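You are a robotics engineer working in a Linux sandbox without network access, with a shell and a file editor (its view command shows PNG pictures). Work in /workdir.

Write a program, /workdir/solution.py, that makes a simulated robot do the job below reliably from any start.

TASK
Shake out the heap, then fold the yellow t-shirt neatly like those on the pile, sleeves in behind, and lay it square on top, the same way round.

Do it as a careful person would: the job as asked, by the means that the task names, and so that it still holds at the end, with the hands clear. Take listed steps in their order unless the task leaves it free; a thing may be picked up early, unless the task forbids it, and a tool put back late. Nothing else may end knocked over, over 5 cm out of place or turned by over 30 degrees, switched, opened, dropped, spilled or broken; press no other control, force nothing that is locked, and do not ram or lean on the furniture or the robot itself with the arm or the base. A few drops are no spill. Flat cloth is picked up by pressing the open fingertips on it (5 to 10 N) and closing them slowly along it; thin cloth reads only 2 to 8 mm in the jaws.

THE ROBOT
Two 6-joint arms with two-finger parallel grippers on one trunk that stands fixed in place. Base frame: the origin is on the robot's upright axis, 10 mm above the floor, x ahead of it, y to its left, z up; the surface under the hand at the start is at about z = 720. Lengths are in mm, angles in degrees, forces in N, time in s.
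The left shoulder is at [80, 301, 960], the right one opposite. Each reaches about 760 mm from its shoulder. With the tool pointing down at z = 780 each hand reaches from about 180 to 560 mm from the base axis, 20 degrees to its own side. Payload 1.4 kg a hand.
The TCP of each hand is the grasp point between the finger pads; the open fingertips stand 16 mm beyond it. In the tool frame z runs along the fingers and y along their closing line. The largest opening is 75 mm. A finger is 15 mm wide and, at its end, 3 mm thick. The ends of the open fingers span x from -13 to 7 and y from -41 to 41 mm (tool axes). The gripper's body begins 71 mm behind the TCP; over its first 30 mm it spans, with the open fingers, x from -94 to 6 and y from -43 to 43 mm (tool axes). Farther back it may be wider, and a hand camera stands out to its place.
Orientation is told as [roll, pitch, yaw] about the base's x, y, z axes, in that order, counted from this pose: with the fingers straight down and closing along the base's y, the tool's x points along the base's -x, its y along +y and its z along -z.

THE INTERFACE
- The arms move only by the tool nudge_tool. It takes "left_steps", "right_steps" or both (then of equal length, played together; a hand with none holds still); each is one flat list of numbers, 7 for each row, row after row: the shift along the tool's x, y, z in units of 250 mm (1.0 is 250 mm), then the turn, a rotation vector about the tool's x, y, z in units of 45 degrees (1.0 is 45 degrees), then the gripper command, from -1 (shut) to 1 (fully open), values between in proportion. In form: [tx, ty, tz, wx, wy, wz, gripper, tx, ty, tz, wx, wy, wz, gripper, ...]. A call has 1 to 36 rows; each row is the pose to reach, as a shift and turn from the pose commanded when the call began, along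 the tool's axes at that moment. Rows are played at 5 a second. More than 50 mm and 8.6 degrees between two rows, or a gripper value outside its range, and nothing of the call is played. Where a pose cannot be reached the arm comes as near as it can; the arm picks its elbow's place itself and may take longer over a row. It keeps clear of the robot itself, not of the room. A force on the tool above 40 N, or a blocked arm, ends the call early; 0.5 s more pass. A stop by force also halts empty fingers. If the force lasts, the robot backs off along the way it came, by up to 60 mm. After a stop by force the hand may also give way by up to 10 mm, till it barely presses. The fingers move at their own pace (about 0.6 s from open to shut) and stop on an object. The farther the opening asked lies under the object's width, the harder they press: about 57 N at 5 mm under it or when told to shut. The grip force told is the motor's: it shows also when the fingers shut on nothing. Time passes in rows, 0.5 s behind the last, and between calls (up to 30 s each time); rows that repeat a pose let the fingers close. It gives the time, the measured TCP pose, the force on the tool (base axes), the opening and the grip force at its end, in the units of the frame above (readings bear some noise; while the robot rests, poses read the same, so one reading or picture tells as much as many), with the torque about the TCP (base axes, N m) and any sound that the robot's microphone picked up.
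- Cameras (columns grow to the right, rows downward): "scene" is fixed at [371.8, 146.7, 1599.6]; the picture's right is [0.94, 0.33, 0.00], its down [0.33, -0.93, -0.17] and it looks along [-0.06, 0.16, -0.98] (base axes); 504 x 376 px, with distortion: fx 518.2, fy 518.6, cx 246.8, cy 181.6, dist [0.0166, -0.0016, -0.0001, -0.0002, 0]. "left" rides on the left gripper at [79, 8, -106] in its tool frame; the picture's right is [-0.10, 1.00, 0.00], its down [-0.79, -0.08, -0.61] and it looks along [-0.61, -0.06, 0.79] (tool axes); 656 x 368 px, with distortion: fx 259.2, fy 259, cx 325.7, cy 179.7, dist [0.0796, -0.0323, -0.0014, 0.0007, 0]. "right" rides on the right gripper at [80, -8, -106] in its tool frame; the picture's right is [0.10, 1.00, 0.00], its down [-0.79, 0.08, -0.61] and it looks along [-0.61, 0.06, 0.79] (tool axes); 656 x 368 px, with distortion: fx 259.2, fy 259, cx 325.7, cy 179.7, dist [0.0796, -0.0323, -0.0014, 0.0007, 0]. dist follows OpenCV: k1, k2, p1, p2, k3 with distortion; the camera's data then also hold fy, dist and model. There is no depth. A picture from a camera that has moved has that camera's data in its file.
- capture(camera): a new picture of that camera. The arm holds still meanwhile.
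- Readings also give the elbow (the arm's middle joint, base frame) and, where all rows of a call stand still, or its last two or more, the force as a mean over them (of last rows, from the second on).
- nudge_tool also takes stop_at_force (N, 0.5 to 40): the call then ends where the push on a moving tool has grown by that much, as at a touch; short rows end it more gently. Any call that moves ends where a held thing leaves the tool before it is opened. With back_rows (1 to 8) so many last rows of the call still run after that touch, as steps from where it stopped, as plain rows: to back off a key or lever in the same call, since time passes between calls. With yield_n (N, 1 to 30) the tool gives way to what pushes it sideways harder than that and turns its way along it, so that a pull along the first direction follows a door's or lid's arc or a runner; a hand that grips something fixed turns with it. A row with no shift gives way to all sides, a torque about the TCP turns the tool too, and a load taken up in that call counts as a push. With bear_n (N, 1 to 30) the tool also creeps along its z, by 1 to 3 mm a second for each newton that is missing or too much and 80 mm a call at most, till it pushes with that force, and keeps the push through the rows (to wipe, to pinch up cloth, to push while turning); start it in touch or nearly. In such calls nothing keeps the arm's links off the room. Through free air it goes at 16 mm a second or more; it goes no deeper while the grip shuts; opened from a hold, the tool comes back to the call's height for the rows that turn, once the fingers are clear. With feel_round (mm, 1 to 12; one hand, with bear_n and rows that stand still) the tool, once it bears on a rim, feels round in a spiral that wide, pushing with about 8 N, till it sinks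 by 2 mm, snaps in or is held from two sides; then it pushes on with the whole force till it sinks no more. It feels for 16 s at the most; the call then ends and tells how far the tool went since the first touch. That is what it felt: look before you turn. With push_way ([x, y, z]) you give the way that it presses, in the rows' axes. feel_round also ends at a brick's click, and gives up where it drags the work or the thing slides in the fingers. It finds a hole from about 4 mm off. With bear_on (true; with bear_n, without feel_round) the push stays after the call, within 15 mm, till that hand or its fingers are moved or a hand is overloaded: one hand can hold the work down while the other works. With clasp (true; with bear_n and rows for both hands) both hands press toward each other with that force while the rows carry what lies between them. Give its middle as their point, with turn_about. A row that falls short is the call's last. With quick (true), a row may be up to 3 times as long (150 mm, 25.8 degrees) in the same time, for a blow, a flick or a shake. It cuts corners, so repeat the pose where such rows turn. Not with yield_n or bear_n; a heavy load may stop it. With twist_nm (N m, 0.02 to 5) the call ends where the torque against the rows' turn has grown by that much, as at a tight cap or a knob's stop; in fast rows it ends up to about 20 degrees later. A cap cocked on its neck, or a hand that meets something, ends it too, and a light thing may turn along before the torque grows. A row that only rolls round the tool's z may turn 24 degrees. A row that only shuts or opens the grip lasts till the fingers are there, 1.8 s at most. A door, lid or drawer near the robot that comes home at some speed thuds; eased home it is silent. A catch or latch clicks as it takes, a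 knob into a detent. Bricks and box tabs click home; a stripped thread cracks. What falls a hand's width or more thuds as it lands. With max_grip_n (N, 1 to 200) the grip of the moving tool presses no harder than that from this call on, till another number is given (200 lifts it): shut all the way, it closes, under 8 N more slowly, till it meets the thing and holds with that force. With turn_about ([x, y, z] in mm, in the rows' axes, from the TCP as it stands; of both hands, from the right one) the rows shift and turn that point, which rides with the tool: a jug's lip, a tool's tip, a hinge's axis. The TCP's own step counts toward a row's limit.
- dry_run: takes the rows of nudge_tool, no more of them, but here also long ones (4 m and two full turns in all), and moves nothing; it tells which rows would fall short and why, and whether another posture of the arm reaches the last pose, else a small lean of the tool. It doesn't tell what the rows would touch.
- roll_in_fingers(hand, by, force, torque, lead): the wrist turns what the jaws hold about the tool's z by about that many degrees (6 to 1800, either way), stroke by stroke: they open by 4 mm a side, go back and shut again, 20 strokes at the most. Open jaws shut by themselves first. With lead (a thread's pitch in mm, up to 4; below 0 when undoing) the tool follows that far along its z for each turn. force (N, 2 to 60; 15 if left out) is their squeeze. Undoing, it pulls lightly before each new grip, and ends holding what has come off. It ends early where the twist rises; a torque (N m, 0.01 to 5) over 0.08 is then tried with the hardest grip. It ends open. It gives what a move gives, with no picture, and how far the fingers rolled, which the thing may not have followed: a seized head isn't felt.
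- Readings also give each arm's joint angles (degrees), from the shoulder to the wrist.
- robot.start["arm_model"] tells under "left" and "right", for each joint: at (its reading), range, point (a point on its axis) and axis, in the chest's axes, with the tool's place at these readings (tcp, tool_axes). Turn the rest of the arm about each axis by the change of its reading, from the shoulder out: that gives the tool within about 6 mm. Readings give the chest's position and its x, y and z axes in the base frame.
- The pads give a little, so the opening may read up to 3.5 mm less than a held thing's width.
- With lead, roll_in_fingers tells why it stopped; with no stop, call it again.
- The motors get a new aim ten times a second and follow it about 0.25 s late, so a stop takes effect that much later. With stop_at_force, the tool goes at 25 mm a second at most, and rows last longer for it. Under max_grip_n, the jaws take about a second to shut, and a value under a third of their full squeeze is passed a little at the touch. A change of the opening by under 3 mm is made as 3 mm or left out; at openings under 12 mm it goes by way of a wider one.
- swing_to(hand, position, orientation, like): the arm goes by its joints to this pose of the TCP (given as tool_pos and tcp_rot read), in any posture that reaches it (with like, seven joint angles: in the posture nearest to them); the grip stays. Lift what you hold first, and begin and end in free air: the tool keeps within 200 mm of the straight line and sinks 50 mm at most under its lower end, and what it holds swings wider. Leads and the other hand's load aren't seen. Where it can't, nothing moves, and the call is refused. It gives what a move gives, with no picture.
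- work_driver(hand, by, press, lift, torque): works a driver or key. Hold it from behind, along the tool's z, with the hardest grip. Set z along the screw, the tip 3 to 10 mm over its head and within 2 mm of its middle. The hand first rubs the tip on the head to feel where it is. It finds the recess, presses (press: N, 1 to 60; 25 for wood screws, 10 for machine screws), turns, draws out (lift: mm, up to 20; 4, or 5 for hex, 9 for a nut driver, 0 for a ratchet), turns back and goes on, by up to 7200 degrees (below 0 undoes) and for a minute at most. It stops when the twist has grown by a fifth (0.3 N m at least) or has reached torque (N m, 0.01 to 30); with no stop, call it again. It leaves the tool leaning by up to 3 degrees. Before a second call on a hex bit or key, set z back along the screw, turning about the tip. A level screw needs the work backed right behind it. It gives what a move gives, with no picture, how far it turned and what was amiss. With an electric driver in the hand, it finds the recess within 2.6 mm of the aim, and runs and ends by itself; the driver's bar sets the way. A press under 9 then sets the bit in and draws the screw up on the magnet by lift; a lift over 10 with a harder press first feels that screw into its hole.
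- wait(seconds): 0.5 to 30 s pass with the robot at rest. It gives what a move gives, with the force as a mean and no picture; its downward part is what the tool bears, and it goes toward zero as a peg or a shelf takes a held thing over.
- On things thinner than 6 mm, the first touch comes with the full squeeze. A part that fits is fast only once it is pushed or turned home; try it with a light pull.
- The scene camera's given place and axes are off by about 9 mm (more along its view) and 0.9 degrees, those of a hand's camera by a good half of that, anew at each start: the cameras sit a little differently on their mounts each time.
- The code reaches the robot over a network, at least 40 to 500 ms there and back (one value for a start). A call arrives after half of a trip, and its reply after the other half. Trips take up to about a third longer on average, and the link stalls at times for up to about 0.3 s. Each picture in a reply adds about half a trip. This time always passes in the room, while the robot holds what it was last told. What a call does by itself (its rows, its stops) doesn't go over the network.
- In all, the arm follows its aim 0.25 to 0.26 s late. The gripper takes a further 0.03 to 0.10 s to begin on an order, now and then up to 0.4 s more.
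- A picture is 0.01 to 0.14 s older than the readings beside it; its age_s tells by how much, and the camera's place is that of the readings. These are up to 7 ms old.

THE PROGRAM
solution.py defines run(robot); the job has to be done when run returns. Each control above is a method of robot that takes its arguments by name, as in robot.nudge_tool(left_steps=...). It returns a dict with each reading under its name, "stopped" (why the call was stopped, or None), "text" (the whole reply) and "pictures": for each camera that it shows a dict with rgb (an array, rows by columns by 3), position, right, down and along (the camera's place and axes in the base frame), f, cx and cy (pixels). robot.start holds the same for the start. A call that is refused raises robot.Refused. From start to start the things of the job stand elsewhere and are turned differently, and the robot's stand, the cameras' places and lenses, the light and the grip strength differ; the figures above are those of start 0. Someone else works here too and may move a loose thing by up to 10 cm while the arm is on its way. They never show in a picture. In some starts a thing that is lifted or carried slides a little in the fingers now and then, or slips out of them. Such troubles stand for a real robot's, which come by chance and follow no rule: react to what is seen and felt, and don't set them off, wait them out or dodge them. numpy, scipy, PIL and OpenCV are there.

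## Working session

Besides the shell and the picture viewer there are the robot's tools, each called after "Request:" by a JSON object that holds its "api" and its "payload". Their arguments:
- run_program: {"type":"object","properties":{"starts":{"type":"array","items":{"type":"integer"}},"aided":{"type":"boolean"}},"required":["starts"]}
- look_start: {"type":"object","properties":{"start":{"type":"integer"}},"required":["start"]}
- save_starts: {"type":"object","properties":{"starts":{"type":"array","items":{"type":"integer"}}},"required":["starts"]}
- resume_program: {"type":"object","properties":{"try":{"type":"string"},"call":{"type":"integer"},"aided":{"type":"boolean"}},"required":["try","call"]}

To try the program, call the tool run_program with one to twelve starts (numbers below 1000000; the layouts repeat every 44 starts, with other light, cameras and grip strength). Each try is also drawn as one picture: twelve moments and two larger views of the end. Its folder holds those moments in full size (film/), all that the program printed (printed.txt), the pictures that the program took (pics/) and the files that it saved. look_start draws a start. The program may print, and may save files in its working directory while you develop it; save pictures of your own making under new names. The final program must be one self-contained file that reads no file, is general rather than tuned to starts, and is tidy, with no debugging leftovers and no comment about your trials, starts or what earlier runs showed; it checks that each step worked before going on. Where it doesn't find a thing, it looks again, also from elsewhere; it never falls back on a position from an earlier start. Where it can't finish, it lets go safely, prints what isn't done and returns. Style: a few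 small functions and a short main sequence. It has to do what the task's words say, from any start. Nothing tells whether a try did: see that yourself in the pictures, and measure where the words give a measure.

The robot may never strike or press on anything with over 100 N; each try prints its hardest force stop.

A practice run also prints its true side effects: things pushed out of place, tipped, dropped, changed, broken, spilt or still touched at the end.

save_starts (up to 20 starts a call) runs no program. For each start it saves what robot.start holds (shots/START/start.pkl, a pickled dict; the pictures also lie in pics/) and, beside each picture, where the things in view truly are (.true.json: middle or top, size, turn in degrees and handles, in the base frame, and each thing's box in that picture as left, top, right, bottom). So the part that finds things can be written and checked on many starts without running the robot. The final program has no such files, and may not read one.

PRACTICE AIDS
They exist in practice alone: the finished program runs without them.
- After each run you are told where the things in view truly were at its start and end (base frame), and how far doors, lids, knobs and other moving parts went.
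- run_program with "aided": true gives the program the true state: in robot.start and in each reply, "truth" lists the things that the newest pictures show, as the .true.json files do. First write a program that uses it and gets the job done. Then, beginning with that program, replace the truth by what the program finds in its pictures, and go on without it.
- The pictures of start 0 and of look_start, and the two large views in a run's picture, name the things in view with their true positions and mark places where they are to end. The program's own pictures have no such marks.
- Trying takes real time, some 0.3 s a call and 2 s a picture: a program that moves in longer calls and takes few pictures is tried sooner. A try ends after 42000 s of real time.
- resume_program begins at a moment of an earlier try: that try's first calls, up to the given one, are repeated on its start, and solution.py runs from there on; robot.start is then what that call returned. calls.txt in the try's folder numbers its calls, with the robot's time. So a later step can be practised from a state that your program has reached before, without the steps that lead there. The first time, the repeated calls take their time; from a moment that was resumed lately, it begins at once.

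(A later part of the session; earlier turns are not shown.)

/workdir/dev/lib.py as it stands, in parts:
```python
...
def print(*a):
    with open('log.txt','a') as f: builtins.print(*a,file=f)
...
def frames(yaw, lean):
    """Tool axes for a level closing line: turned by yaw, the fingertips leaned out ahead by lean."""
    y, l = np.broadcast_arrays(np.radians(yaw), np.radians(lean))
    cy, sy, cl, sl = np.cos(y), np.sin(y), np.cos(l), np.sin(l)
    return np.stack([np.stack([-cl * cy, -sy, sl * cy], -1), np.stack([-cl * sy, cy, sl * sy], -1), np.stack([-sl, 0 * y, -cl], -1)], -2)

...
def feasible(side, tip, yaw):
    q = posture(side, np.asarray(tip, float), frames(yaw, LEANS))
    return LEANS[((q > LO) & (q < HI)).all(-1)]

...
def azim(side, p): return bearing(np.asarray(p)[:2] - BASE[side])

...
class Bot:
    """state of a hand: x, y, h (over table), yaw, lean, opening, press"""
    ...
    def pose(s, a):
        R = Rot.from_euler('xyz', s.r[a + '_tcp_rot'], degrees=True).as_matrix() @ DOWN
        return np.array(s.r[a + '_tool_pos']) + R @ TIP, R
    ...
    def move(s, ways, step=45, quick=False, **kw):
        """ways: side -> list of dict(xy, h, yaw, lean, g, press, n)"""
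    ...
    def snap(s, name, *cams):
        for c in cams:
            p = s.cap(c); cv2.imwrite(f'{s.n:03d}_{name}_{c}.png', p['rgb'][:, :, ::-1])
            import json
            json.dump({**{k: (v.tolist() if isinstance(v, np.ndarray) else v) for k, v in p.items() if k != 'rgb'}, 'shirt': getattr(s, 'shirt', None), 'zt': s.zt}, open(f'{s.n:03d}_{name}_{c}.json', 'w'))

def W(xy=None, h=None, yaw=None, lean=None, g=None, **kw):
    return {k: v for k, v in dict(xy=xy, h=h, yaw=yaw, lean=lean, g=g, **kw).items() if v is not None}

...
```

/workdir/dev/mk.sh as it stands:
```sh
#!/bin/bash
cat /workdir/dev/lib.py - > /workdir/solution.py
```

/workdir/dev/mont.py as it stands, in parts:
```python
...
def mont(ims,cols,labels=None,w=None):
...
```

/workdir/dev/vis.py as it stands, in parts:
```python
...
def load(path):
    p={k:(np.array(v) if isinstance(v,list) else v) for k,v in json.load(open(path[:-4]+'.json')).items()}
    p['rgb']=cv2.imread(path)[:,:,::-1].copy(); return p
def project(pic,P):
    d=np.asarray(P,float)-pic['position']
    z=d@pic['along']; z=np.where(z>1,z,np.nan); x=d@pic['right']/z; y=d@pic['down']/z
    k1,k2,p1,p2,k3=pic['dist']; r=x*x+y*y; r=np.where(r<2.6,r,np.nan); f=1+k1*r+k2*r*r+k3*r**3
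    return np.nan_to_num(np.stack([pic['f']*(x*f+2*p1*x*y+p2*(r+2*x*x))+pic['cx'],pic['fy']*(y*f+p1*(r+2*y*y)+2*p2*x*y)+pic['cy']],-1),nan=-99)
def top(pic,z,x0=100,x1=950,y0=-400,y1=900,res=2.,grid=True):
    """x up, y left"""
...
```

View /workdir/view/a.png

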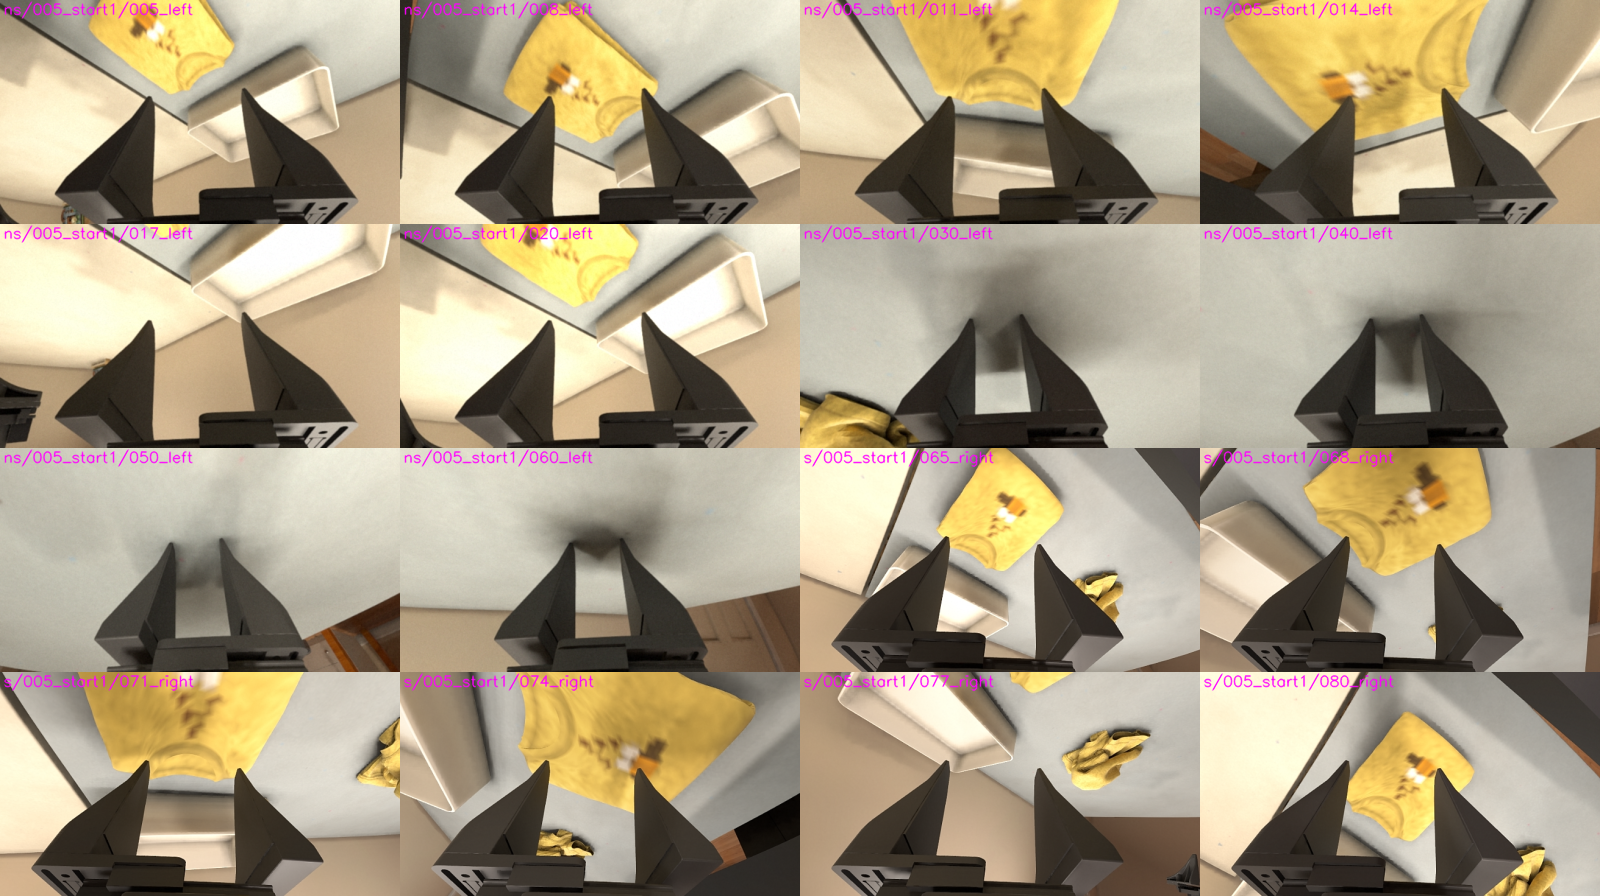

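```bash
cd /workdir && cat > /tmp/a.py <<'E'
import sys,json; sys.path.insert(0,'dev')
from vis import *; from mont import mont
import glob
ims=[];lab=[]
for s in (0,1,12,19):
    th=[]
    for c in ('scene','left','right'): th+=json.load(open(f'shots/{s}/pics/000_{c}.true.json'))['things']
    P=[t for t in th if 'folded' in t['name']]; t0=max(P,key=lambda t:t['centre'][2]); c=t0['centre']
    L=sorted(glob.glob(f'runs/005_start{s}/pics/*left.png'))[1:7]; Rr=sorted(glob.glob(f'runs/005_start{s}/pics/*right.png'))[1:7]
    for fn in [L[0],L[1],L[3],L[5],Rr[0],Rr[1],Rr[5]]:
        p=load(fn); r=1.6; box=(c[0]-170,c[0]+170,c[1]-170,c[1]+170)
        im=top(p,t0['foot_top_z'][1]-4,*box,r,grid=False); f=lambda q:(int((box[3]-q[1])/r),int((box[1]-q[0])/r))
        for t in [t0]:
            a=np.radians(t['yaw']); R=np.array([[np.cos(a),-np.sin(a)],[np.sin(a),np.cos(a)]])
            cc=np.array([[1,1],[1,-1],[-1,-1],[-1,1]])*[94.5,114.5]@R.T+t['centre'][:2]
            cv2.polylines(im,[np.array([f(q) for q in cc])],True,(0,0,255))
        ims.append(im); lab.append(f'{s} '+fn[-13:-4])
cv2.imwrite('view/a.png',mont(ims,7,lab))
E
python3 /tmp/a.py; cat runs/005_start1/pics/005_left.json; for s in 0 1 2 3 4 5 6 7 8 9; do python3 -c "
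import json
for c in ('left','right'):
  p=json.load(open('shots/$s/pics/000_'+c+'.json')); print({k:p[k] for k in p if k in('f','fy','cx','cy','dist','width','height')})"; done
```

```text
{"position": [295.0, 41.3, 1063.6], "right": [0.7118, 0.7023, -0.0103], "down": [0.4749, -0.4704, 0.7438], "along": [0.5175, -0.5344, -0.6683], "f": 259.2, "cx": 325.7, "cy": 179.7, "fy": 259.0, "dist": [0.0796, -0.0323, -0.0014, 0.0007, 0], "model": "radial", "age_s": 0.044}{'f': 259.2, 'cx': 325.7, 'cy': 179.7, 'fy': 259.0, 'dist': [0.0796, -0.0323, -0.0014, 0.0007, 0]}
{'f': 259.2, 'cx': 325.7, 'cy': 179.7, 'fy': 259.0, 'dist': [0.0796, -0.0323, -0.0014, 0.0007, 0]}
{'f': 259.2, 'cx': 325.7, 'cy': 179.7, 'fy': 259.0, 'dist': [0.0796, -0.0323, -0.0014, 0.0007, 0]}
{'f': 259.2, 'cx': 325.7, 'cy': 179.7, 'fy': 259.0, 'dist': [0.0796, -0.0323, -0.0014, 0.0007, 0]}
{'f': 259.2, 'cx': 325.7, 'cy': 179.7, 'fy': 259.0, 'dist': [0.0796, -0.0323, -0.0014, 0.0007, 0]}
{'f': 259.2, 'cx': 325.7, 'cy': 179.7, 'fy': 259.0, 'dist': [0.0796, -0.0323, -0.0014, 0.0007, 0]}
{'f': 259.2, 'cx': 325.7, 'cy': 179.7, 'fy': 259.0, 'dist': [0.0796, -0.0323, -0.0014, 0.0007, 0]}
{'f': 259.2, 'cx': 325.7, 'cy': 179.7, 'fy': 259.0, 'dist': [0.0796, -0.0323, -0.0014, 0.0007, 0]}
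{'f': 259.2, 'cx': 325.7, 'cy': 179.7, 'fy': 259.0, 'dist': [0.0796, -0.0323, -0.0014, 0.0007, 0]}
{'f': 259.2, 'cx': 325.7, 'cy': 179.7, 'fy': 259.0, 'dist': [0.0796, -0.0323, -0.0014, 0.0007, 0]}
{'f': 259.2, 'cx': 325.7, 'cy': 179.7, 'fy': 259.0, 'dist': [0.0796, -0.0323, -0.0014, 0.0007, 0]}
{'f': 259.2, 'cx': 325.7, 'cy': 179.7, 'fy': 259.0, 'dist': [0.0796, -0.0323, -0.0014, 0.0007, 0]}
{'f': 259.2, 'cx': 325.7, 'cy': 179.7, 'fy': 259.0, 'dist': [0.0796, -0.0323, -0.0014, 0.0007, 0]}
{'f': 259.2, 'cx': 325.7, 'cy': 179.7, 'fy': 259.0, 'dist': [0.0796, -0.0323, -0.0014, 0.0007, 0]}
{'f': 259.2, 'cx': 325.7, 'cy': 179.7, 'fy': 259.0, 'dist': [0.0796, -0.0323, -0.0014, 0.0007, 0]}
{'f': 259.2, 'cx': 325.7, 'cy': 179.7, 'fy': 259.0, 'dist': [0.0796, -0.0323, -0.0014, 0.0007, 0]}
{'f': 259.2, 'cx': 325.7, 'cy': 179.7, 'fy': 259.0, 'dist': [0.0796, -0.0323, -0.0014, 0.0007, 0]}
{'f': 259.2, 'cx': 325.7, 'cy': 179.7, 'fy': 259.0, 'dist': [0.0796, -0.0323, -0.0014, 0.0007, 0]}
{'f': 259.2, 'cx': 325.7, 'cy': 179.7, 'fy': 259.0, 'dist': [0.0796, -0.0323, -0.0014, 0.0007, 0]}
{'f': 259.2, 'cx': 325.7, 'cy': 179.7, 'fy': 259.0, 'dist': [0.0796, -0.0323, -0.0014, 0.0007, 0]}
```

View /workdir/view/a.png

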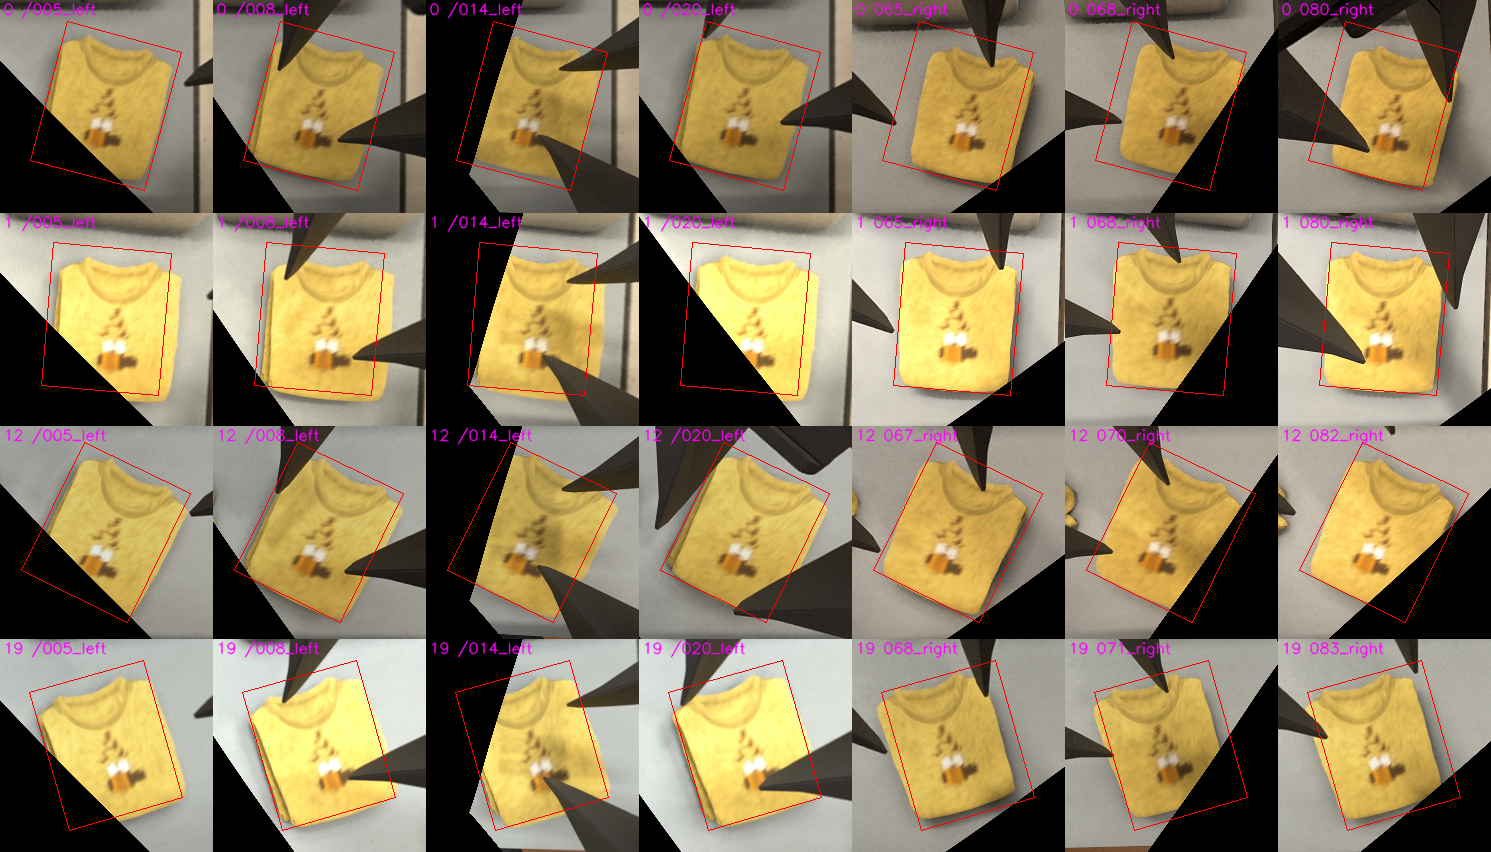

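```bash
cd /workdir && python3 - <<'E'
s=open('dev/lib.py').read()
s=s.replace("'shirt': getattr(s, 'shirt', None), 'zt': s.zt}","'shirt': getattr(s, 'shirt', None), 'zt': s.zt, 'r': {k: v for k, v in s.r.items() if k.startswith(('left_', 'right_'))}}")
open('dev/lib.py','w').write(s)
import pickle
s=pickle.load(open('shots/0/start.pkl','rb')); print(s['arm_model']['left']); print([k for k in s])
E
dev/mk.sh <<'E'

def run(robot):
    b=Bot(robot); rng=np.random.default_rng(1)
    b.move({'left':[W([270,500],280,20,10,75)],'right':[W([280,-200],280,40,10,75)]})
    P=[t for t in robot.capture(camera='right')['truth'] if t['name'].startswith('folded')]
    pc=np.array(max(P,key=lambda t:t['centre'][2])['centre'])+[-25,0,10]
    b.snap('home','left','right','scene')
    def views(a,n):
        out=[]
        while len(out)<n:
            xy=pc[:2]+rng.uniform([-150,-250],[250,450]); h=rng.uniform(110,340); yaw=azim(a,xy)+rng.uniform(-80,80); lean=rng.uniform(-15,40)
            tip=np.array([*xy,b.zt+h]); R=frames(yaw,lean)
            if xy[0]<280 or (xy[1]>100 and h<170) or (xy[0]>450 and h<150) or (a=='right' and xy[1]>150) or (a=='left' and xy[1]<-200): continue
            if int(lean) not in feasible(a,tip,yaw): continue
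            cam=tip+R@[82,0,-122]
            if cam[0]<200: continue
            d=R.T@(pc-cam); an=np.degrees(np.arctan2(-d[0],d[2])); la=np.degrees(np.arctan2(d[1],np.hypot(d[0],d[2])))
            if 12<an<26 and abs(la)<42: out.append((yaw,W(xy,h,yaw,lean,75)))
        return [w for _,w in sorted(out,key=lambda t:t[0])]
    T=[]
    def touch(a,xy,yaw):
        b.move({a:[W(h=max(170,b.at[a][2])),W(xy,170,yaw,0,40),W(h=25,lean=0)]})
        for w in (W(h=10,lean=0),W(h=0,press=4),W(press=8),W(press=12)):
            b.move({a:[w,dict(w)]}); T.append((a,xy,yaw,b.at[a].copy(),b.cmd[a],b.pose(a),b.r[a+'_wrist_force'],b.r[a+'_joint angles'],b.zt))
        b.move({a:[W(h=170)]})
    b.move({'right':[W([300,-480],250,0,10,75)]})
    for w in views('left',18): b.move({'left':[w]}); b.snap('cal','left')
    for xy,yaw in (((300,520),0),((450,560),20),((600,520),10),((680,400),0),((275,260),0)): touch('left',xy,yaw)
    b.move({'left':[W([330,330],310,0,10,75)]}); b.snap('look','left')
    b.move({'left':[W([220,640],250,60,10,75)]})
    for w in views('right',18): b.move({'right':[w]}); b.snap('cal','right')
    for xy,yaw in (((260,250),70),((250,320),72)): touch('right',xy,yaw)
    b.move({'right':[W([300,-480],250,0,10,75)]}); b.snap('clear','scene')
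    pickle.dump(T,open('touch.pkl','wb'))
E
```

```text
{'at': [-2.2, 0.78, 0.0, 101.27, 77.97, 89.78, -2.62], 'range': [[-148.0, 173.0], [-88.0, 118.0], [0.0, 0.0], [2.0, 175.0], [-88.0, 88.0], [2.0, 178.0], [-118.0, 118.0]], 'point': [[60.0, 300.0, -40.9], [80.0, 300.7, 0.0], [80.0, 300.7, 0.0], [83.6, 300.9, 264.0], [335.5, 310.6, 271.5], [375.0, 312.1, 197.5], [335.5, 310.5, 162.2]], 'axis': [[0.0, 0.0, -1.0], [-0.0385, 0.9993, 0.0], [0.0, 0.0, 0.0], [-0.0385, 0.9993, 0.0], [-0.0385, 0.9993, 0.0], [0.9993, 0.0385, -0.0003], [0.0002, 0.0038, 1.0]], 'slides': [False, False, False, False, False, False, False], 'tcp': [291.5, 310.3, 31.2], 'tool_axes': [[-1.0, 0.0072, 0.0001], [0.0072, 1.0, -0.0038], [-0.0002, -0.0038, -1.0]]}
['stopped', 'text', 'time_s', 'left_tool_pos', 'left_tcp_rot', 'left_wrist_force', 'left_moment', 'left_gripper_width', 'left_finger_force', 'left_joint angles', 'left_elbow', 'right_tool_pos', 'right_tcp_rot', 'right_wrist_force', 'right_moment', 'right_gripper_width', 'right_finger_force', 'right_joint angles', 'right_elbow', 'chest position', 'chest axes', 'pictures', 'arm_model']
```

Request:
{"api": "run_program", "payload": {"starts": [0,1,2,3,7,12,17,19], "aided": true}}

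```text
start 0: the program crashed; ended at 59 s after 55 calls; force stops 0; side effects: none; picture: runs/013_start0/film.png
truly, at the start (base frame, mm): yellow t-shirt middle [441.0, 305.0, 752.0], its own corners (two of the hem, then the upper outer ends) [[438.0, 384.0, 722.0], [445.0, 312.0, 722.0], [341.0, 258.0, 721.0], [519.0, 358.0, 721.0]], the middle of its top edge [416.0, 222.0, 725.0], 20% lying open; folded yellow t-shirt middle [356.0, -78.0, 752.0], turned -105.0 degrees; folded yellow t-shirt middle [366.0, -79.0, 730.0], turned -108.0 degrees
truly, at the end (base frame, mm): yellow t-shirt middle [441.0, 305.0, 752.0], its own corners (two of the hem, then the upper outer ends) [[438.0, 384.0, 722.0], [445.0, 312.0, 722.0], [341.0, 258.0, 721.0], [519.0, 358.0, 721.0]], the middle of its top edge [416.0, 222.0, 725.0], 20% lying open
Traceback (most recent call last):
  File "solution.py", line 187, in run
    for xy,yaw in (((300,520),0),((450,560),20),((600,520),10),((680,400),0),((275,260),0)): touch('left',xy,yaw)
                                                                                             ~~~~~^^^^^^^^^^^^^^^
  File "solution.py", line 184, in touch
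    b.move({a:[W(h=170)]})
    ~~~~~~^^^^^^^^^^^^^^^^
  File "solution.py", line 116, in move
    return s.play(out, **kw)
           ~~~~~~^^^^^^^^^^^
  File "solution.py", line 130, in play
    s.r = s.robot.nudge_tool(**args, **kw); s.n += 1
          ~~~~~~~~~~~~~~~~~~^^^^^^^^^^^^^^
Refused: row 1 steps farther than a row can; nothing moved

start 1: the program crashed; ended at 60 s after 55 calls; force stops 0; side effects: none; picture: runs/013_start1/film.png
truly, at the start (base frame, mm): yellow t-shirt middle [437.0, 291.0, 756.0], its own corners (two of the hem, then the upper outer ends) [[437.0, 370.0, 726.0], [442.0, 298.0, 726.0], [336.0, 248.0, 726.0], [517.0, 341.0, 726.0]], the middle of its top edge [409.0, 209.0, 730.0], 20% lying open; folded yellow t-shirt middle [367.0, -92.0, 756.0], turned -95.0 degrees; folded yellow t-shirt middle [377.0, -91.0, 735.0], turned -97.0 degrees
truly, at the end (base frame, mm): yellow t-shirt middle [437.0, 291.0, 756.0], its own corners (two of the hem, then the upper outer ends) [[437.0, 370.0, 726.0], [442.0, 298.0, 726.0], [336.0, 248.0, 726.0], [517.0, 341.0, 726.0]], the middle of its top edge [409.0, 209.0, 730.0], 20% lying open
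Traceback (most recent call last):
  File "solution.py", line 187, in run
    for xy,yaw in (((300,520),0),((450,560),20),((600,520),10),((680,400),0),((275,260),0)): touch('left',xy,yaw)
                                                                                             ~~~~~^^^^^^^^^^^^^^^
  File "solution.py", line 184, in touch
    b.move({a:[W(h=170)]})
    ~~~~~~^^^^^^^^^^^^^^^^
  File "solution.py", line 116, in move
    return s.play(out, **kw)
           ~~~~~~^^^^^^^^^^^
  File "solution.py", line 130, in play
    s.r = s.robot.nudge_tool(**args, **kw); s.n += 1
          ~~~~~~~~~~~~~~~~~~^^^^^^^^^^^^^^
Refused: row 1 steps farther than a row can; nothing moved

start 2: the program crashed; ended at 68 s after 55 calls; force stops 0; side effects: none; picture: runs/013_start2/film.png
truly, at the start (base frame, mm): yellow t-shirt middle [433.0, 175.0, 765.0], its own corners (two of the hem, then the upper outer ends) [[429.0, 96.0, 735.0], [428.0, 168.0, 734.0], [536.0, 213.0, 734.0], [351.0, 129.0, 734.0]], the middle of its top edge [465.0, 256.0, 738.0], 20% lying open; folded yellow t-shirt middle [338.0, -150.0, 764.0], turned -115.0 degrees; folded yellow t-shirt middle [348.0, -148.0, 743.0], turned -118.0 degrees
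truly, at the end (base frame, mm): yellow t-shirt middle [433.0, 175.0, 765.0], its own corners (two of the hem, then the upper outer ends) [[429.0, 96.0, 735.0], [428.0, 168.0, 734.0], [536.0, 213.0, 734.0], [351.0, 129.0, 734.0]], the middle of its top edge [465.0, 256.0, 738.0], 20% lying open; folded yellow t-shirt middle [338.0, -150.0, 764.0], turned -115.0 degrees; folded yellow t-shirt middle [348.0, -148.0, 743.0], turned -118.0 degrees
Traceback (most recent call last):
  File "solution.py", line 187, in run
    for xy,yaw in (((300,520),0),((450,560),20),((600,520),10),((680,400),0),((275,260),0)): touch('left',xy,yaw)
                                                                                             ~~~~~^^^^^^^^^^^^^^^
  File "solution.py", line 184, in touch
    b.move({a:[W(h=170)]})
    ~~~~~~^^^^^^^^^^^^^^^^
  File "solution.py", line 116, in move
    return s.play(out, **kw)
           ~~~~~~^^^^^^^^^^^
  File "solution.py", line 130, in play
    s.r = s.robot.nudge_tool(**args, **kw); s.n += 1
          ~~~~~~~~~~~~~~~~~~^^^^^^^^^^^^^^
Refused: row 1 steps farther than a row can; nothing moved

start 3: the program crashed; ended at 54 s after 55 calls; force stops 0; side effects: none; picture: runs/013_start3/film.png
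truly, at the start (base frame, mm): yellow t-shirt middle [459.0, 178.0, 757.0], its own corners (two of the hem, then the upper outer ends) [[459.0, 257.0, 726.0], [464.0, 184.0, 726.0], [358.0, 134.0, 726.0], [539.0, 227.0, 726.0]], the middle of its top edge [431.0, 95.0, 730.0], 20% lying open; folded yellow t-shirt middle [391.0, -192.0, 756.0], turned -77.0 degrees; folded yellow t-shirt middle [401.0, -181.0, 735.0], turned -80.0 degrees
truly, at the end (base frame, mm): yellow t-shirt middle [459.0, 178.0, 757.0], its own corners (two of the hem, then the upper outer ends) [[459.0, 257.0, 726.0], [464.0, 184.0, 726.0], [358.0, 134.0, 726.0], [539.0, 227.0, 726.0]], the middle of its top edge [431.0, 95.0, 730.0], 20% lying open; folded yellow t-shirt middle [391.0, -192.0, 756.0], turned -77.0 degrees; folded yellow t-shirt middle [401.0, -181.0, 735.0], turned -80.0 degrees
Traceback (most recent call last):
  File "solution.py", line 187, in run
    for xy,yaw in (((300,520),0),((450,560),20),((600,520),10),((680,400),0),((275,260),0)): touch('left',xy,yaw)
                                                                                             ~~~~~^^^^^^^^^^^^^^^
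  File "solution.py", line 184, in touch
    b.move({a:[W(h=170)]})
    ~~~~~~^^^^^^^^^^^^^^^^
  File "solution.py", line 116, in move
    return s.play(out, **kw)
           ~~~~~~^^^^^^^^^^^
  File "solution.py", line 130, in play
    s.r = s.robot.nudge_tool(**args, **kw); s.n += 1
          ~~~~~~~~~~~~~~~~~~^^^^^^^^^^^^^^
Refused: row 1 steps farther than a row can; nothing moved

start 7: the program crashed; ended at 1 s after 2 calls; force stops 0; side effects: none; picture: runs/013_start7/film.png
truly, at the start (base frame, mm): yellow t-shirt middle [401.0, 321.0, 771.0], its own corners (two of the hem, then the upper outer ends) [[406.0, 242.0, 741.0], [397.0, 314.0, 741.0], [499.0, 371.0, 741.0], [324.0, 266.0, 741.0]], the middle of its top edge [423.0, 405.0, 745.0], 20% lying open; folded yellow t-shirt middle [319.0, -70.0, 771.0], turned -103.0 degrees; folded yellow t-shirt middle [329.0, -70.0, 750.0], turned -105.0 degrees
truly, at the end (base frame, mm): yellow t-shirt middle [401.0, 321.0, 771.0], its own corners (two of the hem, then the upper outer ends) [[406.0, 242.0, 741.0], [397.0, 314.0, 741.0], [499.0, 371.0, 741.0], [324.0, 266.0, 741.0]], the middle of its top edge [423.0, 405.0, 745.0], 20% lying open; folded yellow t-shirt middle [319.0, -70.0, 771.0], turned -103.0 degrees; folded yellow t-shirt middle [329.0, -70.0, 750.0], turned -105.0 degrees
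Traceback (most recent call last):
  File "solution.py", line 163, in run
    b.move({'left':[W([270,500],280,20,10,75)],'right':[W([280,-200],280,40,10,75)]})
    ~~~~~~^^^^^^^^^^^^^^^^^^^^^^^^^^^^^^^^^^^^^^^^^^^^^^^^^^^^^^^^^^^^^^^^^^^^^^^^^^^
  File "solution.py", line 116, in move
    return s.play(out, **kw)
           ~~~~~~^^^^^^^^^^^
  File "solution.py", line 130, in play
    s.r = s.robot.nudge_tool(**args, **kw); s.n += 1
          ~~~~~~~~~~~~~~~~~~^^^^^^^^^^^^^^
Refused: 1.0022222222222221 is not a number from -1 to 1

start 12: the program crashed; ended at 61 s after 55 calls; force stops 0; side effects: none; picture: runs/013_start12/film.png
truly, at the start (base frame, mm): yellow t-shirt middle [444.0, 323.0, 752.0], its own corners (two of the hem, then the upper outer ends) [[447.0, 244.0, 722.0], [439.0, 316.0, 722.0], [542.0, 372.0, 722.0], [366.0, 270.0, 722.0]], the middle of its top edge [467.0, 407.0, 725.0], 20% lying open; folded yellow t-shirt middle [362.0, 49.0, 752.0], turned -116.0 degrees; folded yellow t-shirt middle [371.0, 53.0, 730.0], turned -119.0 degrees
truly, at the end (base frame, mm): yellow t-shirt middle [444.0, 323.0, 752.0], its own corners (two of the hem, then the upper outer ends) [[447.0, 244.0, 722.0], [439.0, 316.0, 722.0], [542.0, 372.0, 722.0], [366.0, 270.0, 722.0]], the middle of its top edge [467.0, 407.0, 725.0], 20% lying open
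Traceback (most recent call last):
  File "solution.py", line 187, in run
    for xy,yaw in (((300,520),0),((450,560),20),((600,520),10),((680,400),0),((275,260),0)): touch('left',xy,yaw)
                                                                                             ~~~~~^^^^^^^^^^^^^^^
  File "solution.py", line 184, in touch
    b.move({a:[W(h=170)]})
    ~~~~~~^^^^^^^^^^^^^^^^
  File "solution.py", line 116, in move
    return s.play(out, **kw)
           ~~~~~~^^^^^^^^^^^
  File "solution.py", line 130, in play
    s.r = s.robot.nudge_tool(**args, **kw); s.n += 1
          ~~~~~~~~~~~~~~~~~~^^^^^^^^^^^^^^
Refused: row 1 steps farther than a row can; nothing moved

start 17: the program crashed; ended at 56 s after 55 calls; force stops 0; side effects: none; picture: runs/013_start17/film.png
truly, at the start (base frame, mm): yellow t-shirt middle [433.0, 193.0, 757.0], its own corners (two of the hem, then the upper outer ends) [[430.0, 272.0, 726.0], [438.0, 199.0, 726.0], [334.0, 146.0, 726.0], [511.0, 245.0, 726.0]], the middle of its top edge [409.0, 109.0, 730.0], 20% lying open; folded yellow t-shirt middle [351.0, -211.0, 756.0], turned -79.0 degrees; folded yellow t-shirt middle [362.0, -199.0, 735.0], turned -82.0 degrees
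truly, at the end (base frame, mm): yellow t-shirt middle [433.0, 193.0, 757.0], its own corners (two of the hem, then the upper outer ends) [[430.0, 272.0, 726.0], [438.0, 199.0, 726.0], [334.0, 146.0, 726.0], [511.0, 245.0, 726.0]], the middle of its top edge [409.0, 109.0, 730.0], 20% lying open; folded yellow t-shirt middle [351.0, -211.0, 756.0], turned -79.0 degrees; folded yellow t-shirt middle [362.0, -199.0, 735.0], turned -82.0 degrees
Traceback (most recent call last):
  File "solution.py", line 187, in run
    for xy,yaw in (((300,520),0),((450,560),20),((600,520),10),((680,400),0),((275,260),0)): touch('left',xy,yaw)
                                                                                             ~~~~~^^^^^^^^^^^^^^^
  File "solution.py", line 184, in touch
    b.move({a:[W(h=170)]})
    ~~~~~~^^^^^^^^^^^^^^^^
  File "solution.py", line 116, in move
    return s.play(out, **kw)
           ~~~~~~^^^^^^^^^^^
  File "solution.py", line 130, in play
    s.r = s.robot.nudge_tool(**args, **kw); s.n += 1
          ~~~~~~~~~~~~~~~~~~^^^^^^^^^^^^^^
Refused: row 1 steps farther than a row can; nothing moved

start 19: the program crashed; ended at 74 s after 55 calls; force stops 0; side effects: none; picture: runs/013_start19/film.png
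truly, at the start (base frame, mm): yellow t-shirt middle [468.0, 332.0, 754.0], its own corners (two of the hem, then the upper outer ends) [[472.0, 253.0, 724.0], [464.0, 325.0, 724.0], [567.0, 381.0, 723.0], [391.0, 278.0, 723.0]], the middle of its top edge [492.0, 416.0, 727.0], 20% lying open; folded yellow t-shirt middle [382.0, -12.0, 753.0], turned -74.0 degrees; folded yellow t-shirt middle [391.0, -1.0, 732.0], turned -76.0 degrees
truly, at the end (base frame, mm): yellow t-shirt middle [468.0, 332.0, 754.0], its own corners (two of the hem, then the upper outer ends) [[472.0, 253.0, 724.0], [464.0, 325.0, 724.0], [567.0, 381.0, 723.0], [391.0, 278.0, 723.0]], the middle of its top edge [492.0, 416.0, 727.0], 20% lying open
Traceback (most recent call last):
  File "solution.py", line 187, in run
    for xy,yaw in (((300,520),0),((450,560),20),((600,520),10),((680,400),0),((275,260),0)): touch('left',xy,yaw)
                                                                                             ~~~~~^^^^^^^^^^^^^^^
  File "solution.py", line 184, in touch
    b.move({a:[W(h=170)]})
    ~~~~~~^^^^^^^^^^^^^^^^
  File "solution.py", line 116, in move
    return s.play(out, **kw)
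           ~~~~~~^^^^^^^^^^^
  File "solution.py", line 130, in play
    s.r = s.robot.nudge_tool(**args, **kw); s.n += 1
          ~~~~~~~~~~~~~~~~~~^^^^^^^^^^^^^^
Refused: row 1 steps farther than a row can; nothing moved
```

```bash
cd /workdir && cat > dev/calfit.py <<'E'
import sys,json,glob; sys.path.insert(0,'/workdir/dev')
from vis import *; from mont import mont
from scipy.optimize import least_squares
from scipy.spatial.transform import Rotation as Rot
import pickle
np.set_printoptions(suppress=True,precision=1,linewidth=170)
def axes(model,q):
    R=np.eye(3); t=np.zeros(3); A=[];P=[]
    for j in (0,1,3,4,5,6):
        a=np.array(model['axis'][j]); p=np.array(model['point'][j])+[0,0,960]
        A.append(R@a); P.append(R@p+t)
        Rj=Rot.from_rotvec(a*np.radians(q[j]-model['at'][j])).as_matrix(); t=t+R@(p-Rj@p); R=R@Rj
    return np.array(A),np.array(P)
def track(pics,c,z):
    box=(c[0]-130,c[0]+130,c[1]-130,c[1]+130); obs=[]
    def prep(p):
        im=top(p,z,*box,1.,grid=False).astype(np.float32); return im
    ims=[prep(p) for p in pics]; out=[]
    for p,im in zip(pics,ims):
        b,g,r=cv2.GaussianBlur(im,(0,0),3).transpose(2,0,1); o=(r-g)/(r+g+40); o[r<70]=0
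        o[:60]=o[-60:]=0;o[:,:60]=o[:,-60:]=0
        i,j=np.unravel_index(o.argmax(),o.shape); base=np.median(o[i-30:i+30,j-30:j+30]); 
        w=np.clip(r-g-(r-g)[i,j]*.5-np.median((r-g)[i-30:i+30,j-30:j+30])*.5,0,None); I,J=np.indices(o.shape); w*=np.hypot(I-i,J-j)<28
        i,j=(w*I).sum()/w.sum(),(w*J).sum()/w.sum()
        obs.append(project(p,[box[1]-i,box[3]-j,z])); v=im.astype(np.uint8); cv2.circle(v,(int(j),int(i)),2,(255,0,0),-1); out.append(v[50:-50,50:-50])
    return np.array(obs),out
if __name__=='__main__':
  V=[]
  for s in (0,1,2,3,12,17,19):
    st=pickle.load(open(f'shots/{s}/start.pkl','rb')); th=[]
    for c in ('scene','left','right'): th+=json.load(open(f'shots/{s}/pics/000_{c}.true.json'))['things']
    t0=max([t for t in th if 'folded' in t['name']],key=lambda t:t['centre'][2]); a=np.radians(t0['yaw']+90); c=np.array(t0['centre'])+[-45*np.cos(a),-45*np.sin(a),6]
    pics=[load(f) for f in sorted(glob.glob(f'runs/013_start{s}/*cal_left.png'))]
    obs,v=track(pics,c,c[2]); V+=v
    AX=[axes(st['arm_model']['left'],p['r']['left_joint angles']) for p in pics]
    sig=np.array([.01,1,1,2,2,2, .4,.4,.4, 3,3,3])
    def res(x):
        out=[]
        for p,(A,P),o in zip(pics,AX,obs):
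            d=np.radians(x[:6]); C=np.array([p['right'],p['down'],p['along']]).T
            pos=p['position']+d@np.cross(A,p['position']-P)+C@x[9:12]
            C=Rot.from_rotvec(d@A).as_matrix()@C@Rot.from_rotvec(np.radians(x[6:9])).as_matrix()
            out.append(project({**p,'position':pos,'right':C[:,0],'down':C[:,1],'along':C[:,2]},c+x[12:15])-o)
        return np.r_[np.ravel(out)/1.5,x[:12]/sig]
    r=least_squares(res,np.zeros(15),loss='soft_l1'); e=r.fun[:-12].reshape(-1,2)*1.5
    print(s,'before',np.abs(res(np.zeros(15))[:-12]*1.5).mean().round(1),'x',r.x); print('   ',e[:,0]); print('   ',e[:,1])
  cv2.imwrite('view/a.png',mont(V[:54],9))
E
python3 dev/calfit.py; grep -h 'tip' runs/013_start{0,1,2,3,12,17,19}/log.txt | grep -E '^\[5[1-4] '
```

```text
0 before 4.9 x [  0.    0.6  -0.3   0.5  -0.7  -1.8  -0.3  -0.5  -0.4   2.5   4.7  -7.1 -10.1   5.6   0.5]
    [ 0.4 -0.5 -0.5  0.2 -0.2 -0.2  0.6 -0.  -0.5  0.5  0.   0.3 -0.3  0.8 -1.2 -0.9  0.4  0.5]
    [-0.8 -0.1  0.5 -0.4  1.2  1.5 -1.  -0.4 -0.5 -0.3  0.2  0.2  0.3  0.8 -0.  -0.4  4.2 -0.6]
1 before 14.2 x [-0.  -0.4 -1.8  1.   1.   1.6 -0.3 -0.3 -1.6 23.1 -0.5 -1.3  9.4 -8.8 20.9]
    [-0.9 -4.7 -4.1 -0.4  0.9 -1.   0.9  2.3  0.7 -1.8 -1.5  2.1  0.4  2.1 -3.9  3.8 -6.8  1.5]
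    [ -7.2   0.1   0.6   1.2   1.8  -2.    5.6   0.9  -0.4   0.9  -3.9   1.6  -1.3   1.4  -0.5  -2.3  10.4 -38.9]
2 before 8.9 x [ 0.   0.3 -0.4 -0.4  0.5  1.8 -0.   0.  -0.  -0.   0.4  0.4 -4.3  5.2  2.1]
    [ 0.4 -0.  -0.5 -0.1 -1.2  0.7 -0.3 -0.3  0.6  0.4  0.4  0.1 -0.3  0.5  0.9 -1.8  0.3 -0.1]
    [-0.9  0.   0.5  0.4  0.7 -0.3 -0.2 -0.  -0.  -0.4 -0.3 -0.2  0.4  0.1  0.5 -0.4  0.5 -0.2]
3 before 9.2 x [  0.    0.2   0.6  -2.   -3.4  -4.3   0.1  -0.2  -0.   -0.7   0.2  -3.1 -14.9  -3.6  -2.5]
    [ 1.1  1.6  0.5 -1.  -1.2  0.9 -0.2 -1.5 -0.   0.5 -0.3 -2.   0.2  0.6  0.5 -0.8  0.5 -0.2]
    [ 0.1  1.1  0.6 -1.2 -1.5  1.   0.3 -2.   0.  -0.3 -1.4 -1.   1.1  1.5  0.8 -1.   0.7  0.3]
12 before 13.8 x [  0.    1.3  -0.9   1.8   0.4   1.5  -0.6   0.3   0.1   1.7   3.2   3.  -11.1   7.    0.6]
    [ -1.7   0.5  -1.4  -0.6   1.6   2.3  -0.7  -0.9   2.6   0.2   0.2  -2.5  -1.8   0.9   0.1 109.7  -1.2  -2.3]
    [ -1.   -0.2   1.4   2.8  -2.3   2.1  -0.    0.8   0.7  -0.9  -0.3  -1.4  -0.4  -0.1  -0.7 -65.    2.3  14. ]
17 before 13.4 x [-0.   0.4 -0.1 -2.5 -0.5 -0.5 -0.4  0.  -0.   2.4  2.3  2.1 -5.4 -2.8 -1.3]
    [ 0.5  1.1 -0.7 -0.1 -0.1 -0.5 -0.1 -0.1 -0.1 -0.6  0.4 -0.7  0.2 -0.4  0.7  0.7 -1.5  1.4]
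    [-0.2 -0.5  0.3  0.   0.4  0.2  0.1 -0.4  0.4 -0.2 -0.  -0.1  0.3  0.   0.8  0.5 -1.5  0.3]
19 before 10.1 x [ 0.   1.2 -0.8  0.4  1.4 -0.3 -0.3  0.1 -0.   3.6  0.6 -1.2 -6.1  3.   3.2]
    [ -0.   -1.3  -0.2  -0.1  -0.5  -0.1  -0.2  -0.1   1.6   1.1   0.3 -11.1   0.9   1.3   0.8  -2.6  -0.2   0.7]
    [-0.3  0.3  1.4 -0.1 -0.3  0.   1.8 -1.2 46.4 -0.2 -1.4 27.5 -1.8 -0.5 -0.2  1.7 -0.4 -0.6]
[51 t=56.6 w=46 n=2 over=0.6] l tip [447. 560. 722.] err [ 3.  4. 10.] F [-1.8, -0.9, 4.4] g 38.9 
[52 t=57.7 w=46 n=2 over=0.7] l tip [446. 560. 721.] err [ 9.  8. 21.] F [-3.4, -3.3, 7.3] g 38.9 
[53 t=58.8 w=47 n=2 over=0.7] l tip [446. 560. 720.] err [15. 12. 33.] F [2.9, 1.4, 11.8] g 38.9 
[51 t=57.3 w=46 n=2 over=0.7] l tip [447. 559. 726.] err [ 3.  3. 11.] F [-1.3, -0.2, 6.2] g 38.9 
[52 t=58.4 w=47 n=2 over=0.7] l tip [446. 559. 726.] err [ 9.  7. 22.] F [1.3, 1.7, 7.2] g 38.9 
[53 t=59.5 w=48 n=2 over=0.7] l tip [446. 559. 725.] err [15. 11. 34.] F [-0.6, -0.1, 11.8] g 38.9 
[51 t=64.8 w=48 n=2 over=0.9] l tip [448. 560. 734.] err [ 5.  4. 10.] F [-3.7, -1.5, 2.5] g 39.8 
[52 t=66.0 w=49 n=2 over=0.8] l tip [448. 561. 733.] err [10.  9. 21.] F [2.6, 1.8, 8.1] g 39.5 
[53 t=67.2 w=50 n=2 over=0.8] l tip [448. 560. 733.] err [16. 12. 33.] F [0.4, 1.0, 9.4] g 39.5 
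[51 t=51.5 w=43 n=2 over=0.6] l tip [446. 558. 727.] err [ 2.  2. 11.] F [-2.0, -0.7, 4.0] g 40.0 
[52 t=52.5 w=44 n=2 over=0.6] l tip [446. 559. 726.] err [ 8.  7. 23.] F [-1.8, -1.2, 6.6] g 40.0 
[53 t=53.6 w=44 n=2 over=0.7] l tip [445. 559. 726.] err [14. 11. 35.] F [3.2, 0.8, 11.7] g 40.0 
[51 t=58.1 w=46 n=2 over=0.7] l tip [447. 560. 723.] err [ 3.  5. 11.] F [0.9, 1.4, 5.2] g 40.0 
[52 t=59.2 w=47 n=2 over=0.7] l tip [447. 560. 722.] err [ 9.  8. 23.] F [-0.9, 0.0, 5.8] g 40.2 
[53 t=60.3 w=48 n=2 over=0.7] l tip [446. 561. 721.] err [15. 13. 34.] F [-1.5, -0.8, 9.6] g 40.0 
[51 t=53.2 w=44 n=2 over=0.7] l tip [447. 559. 726.] err [ 3.  3. 11.] F [1.9, 0.9, 6.1] g 40.0 
[52 t=54.2 w=45 n=2 over=0.6] l tip [447. 559. 726.] err [ 9.  7. 22.] F [-5.1, -3.2, 7.8] g 40.0 
[53 t=55.3 w=45 n=2 over=0.7] l tip [446. 559. 725.] err [15. 11. 34.] F [-0.7, -1.8, 9.9] g 40.0 
[51 t=70.4 w=51 n=2 over=1.0] l tip [445. 558. 723.] err [1. 2. 9.] F [-0.2, -0.1, 4.5] g 40.0 
[52 t=71.8 w=52 n=2 over=1.0] l tip [444. 558. 722.] err [ 7.  6. 21.] F [-7.0, -3.4, 6.3] g 40.0 
[53 t=73.1 w=53 n=2 over=0.9] l tip [444. 558. 721.] err [13. 10. 32.] F [0.0, 0.1, 9.5] g 40.0 
```

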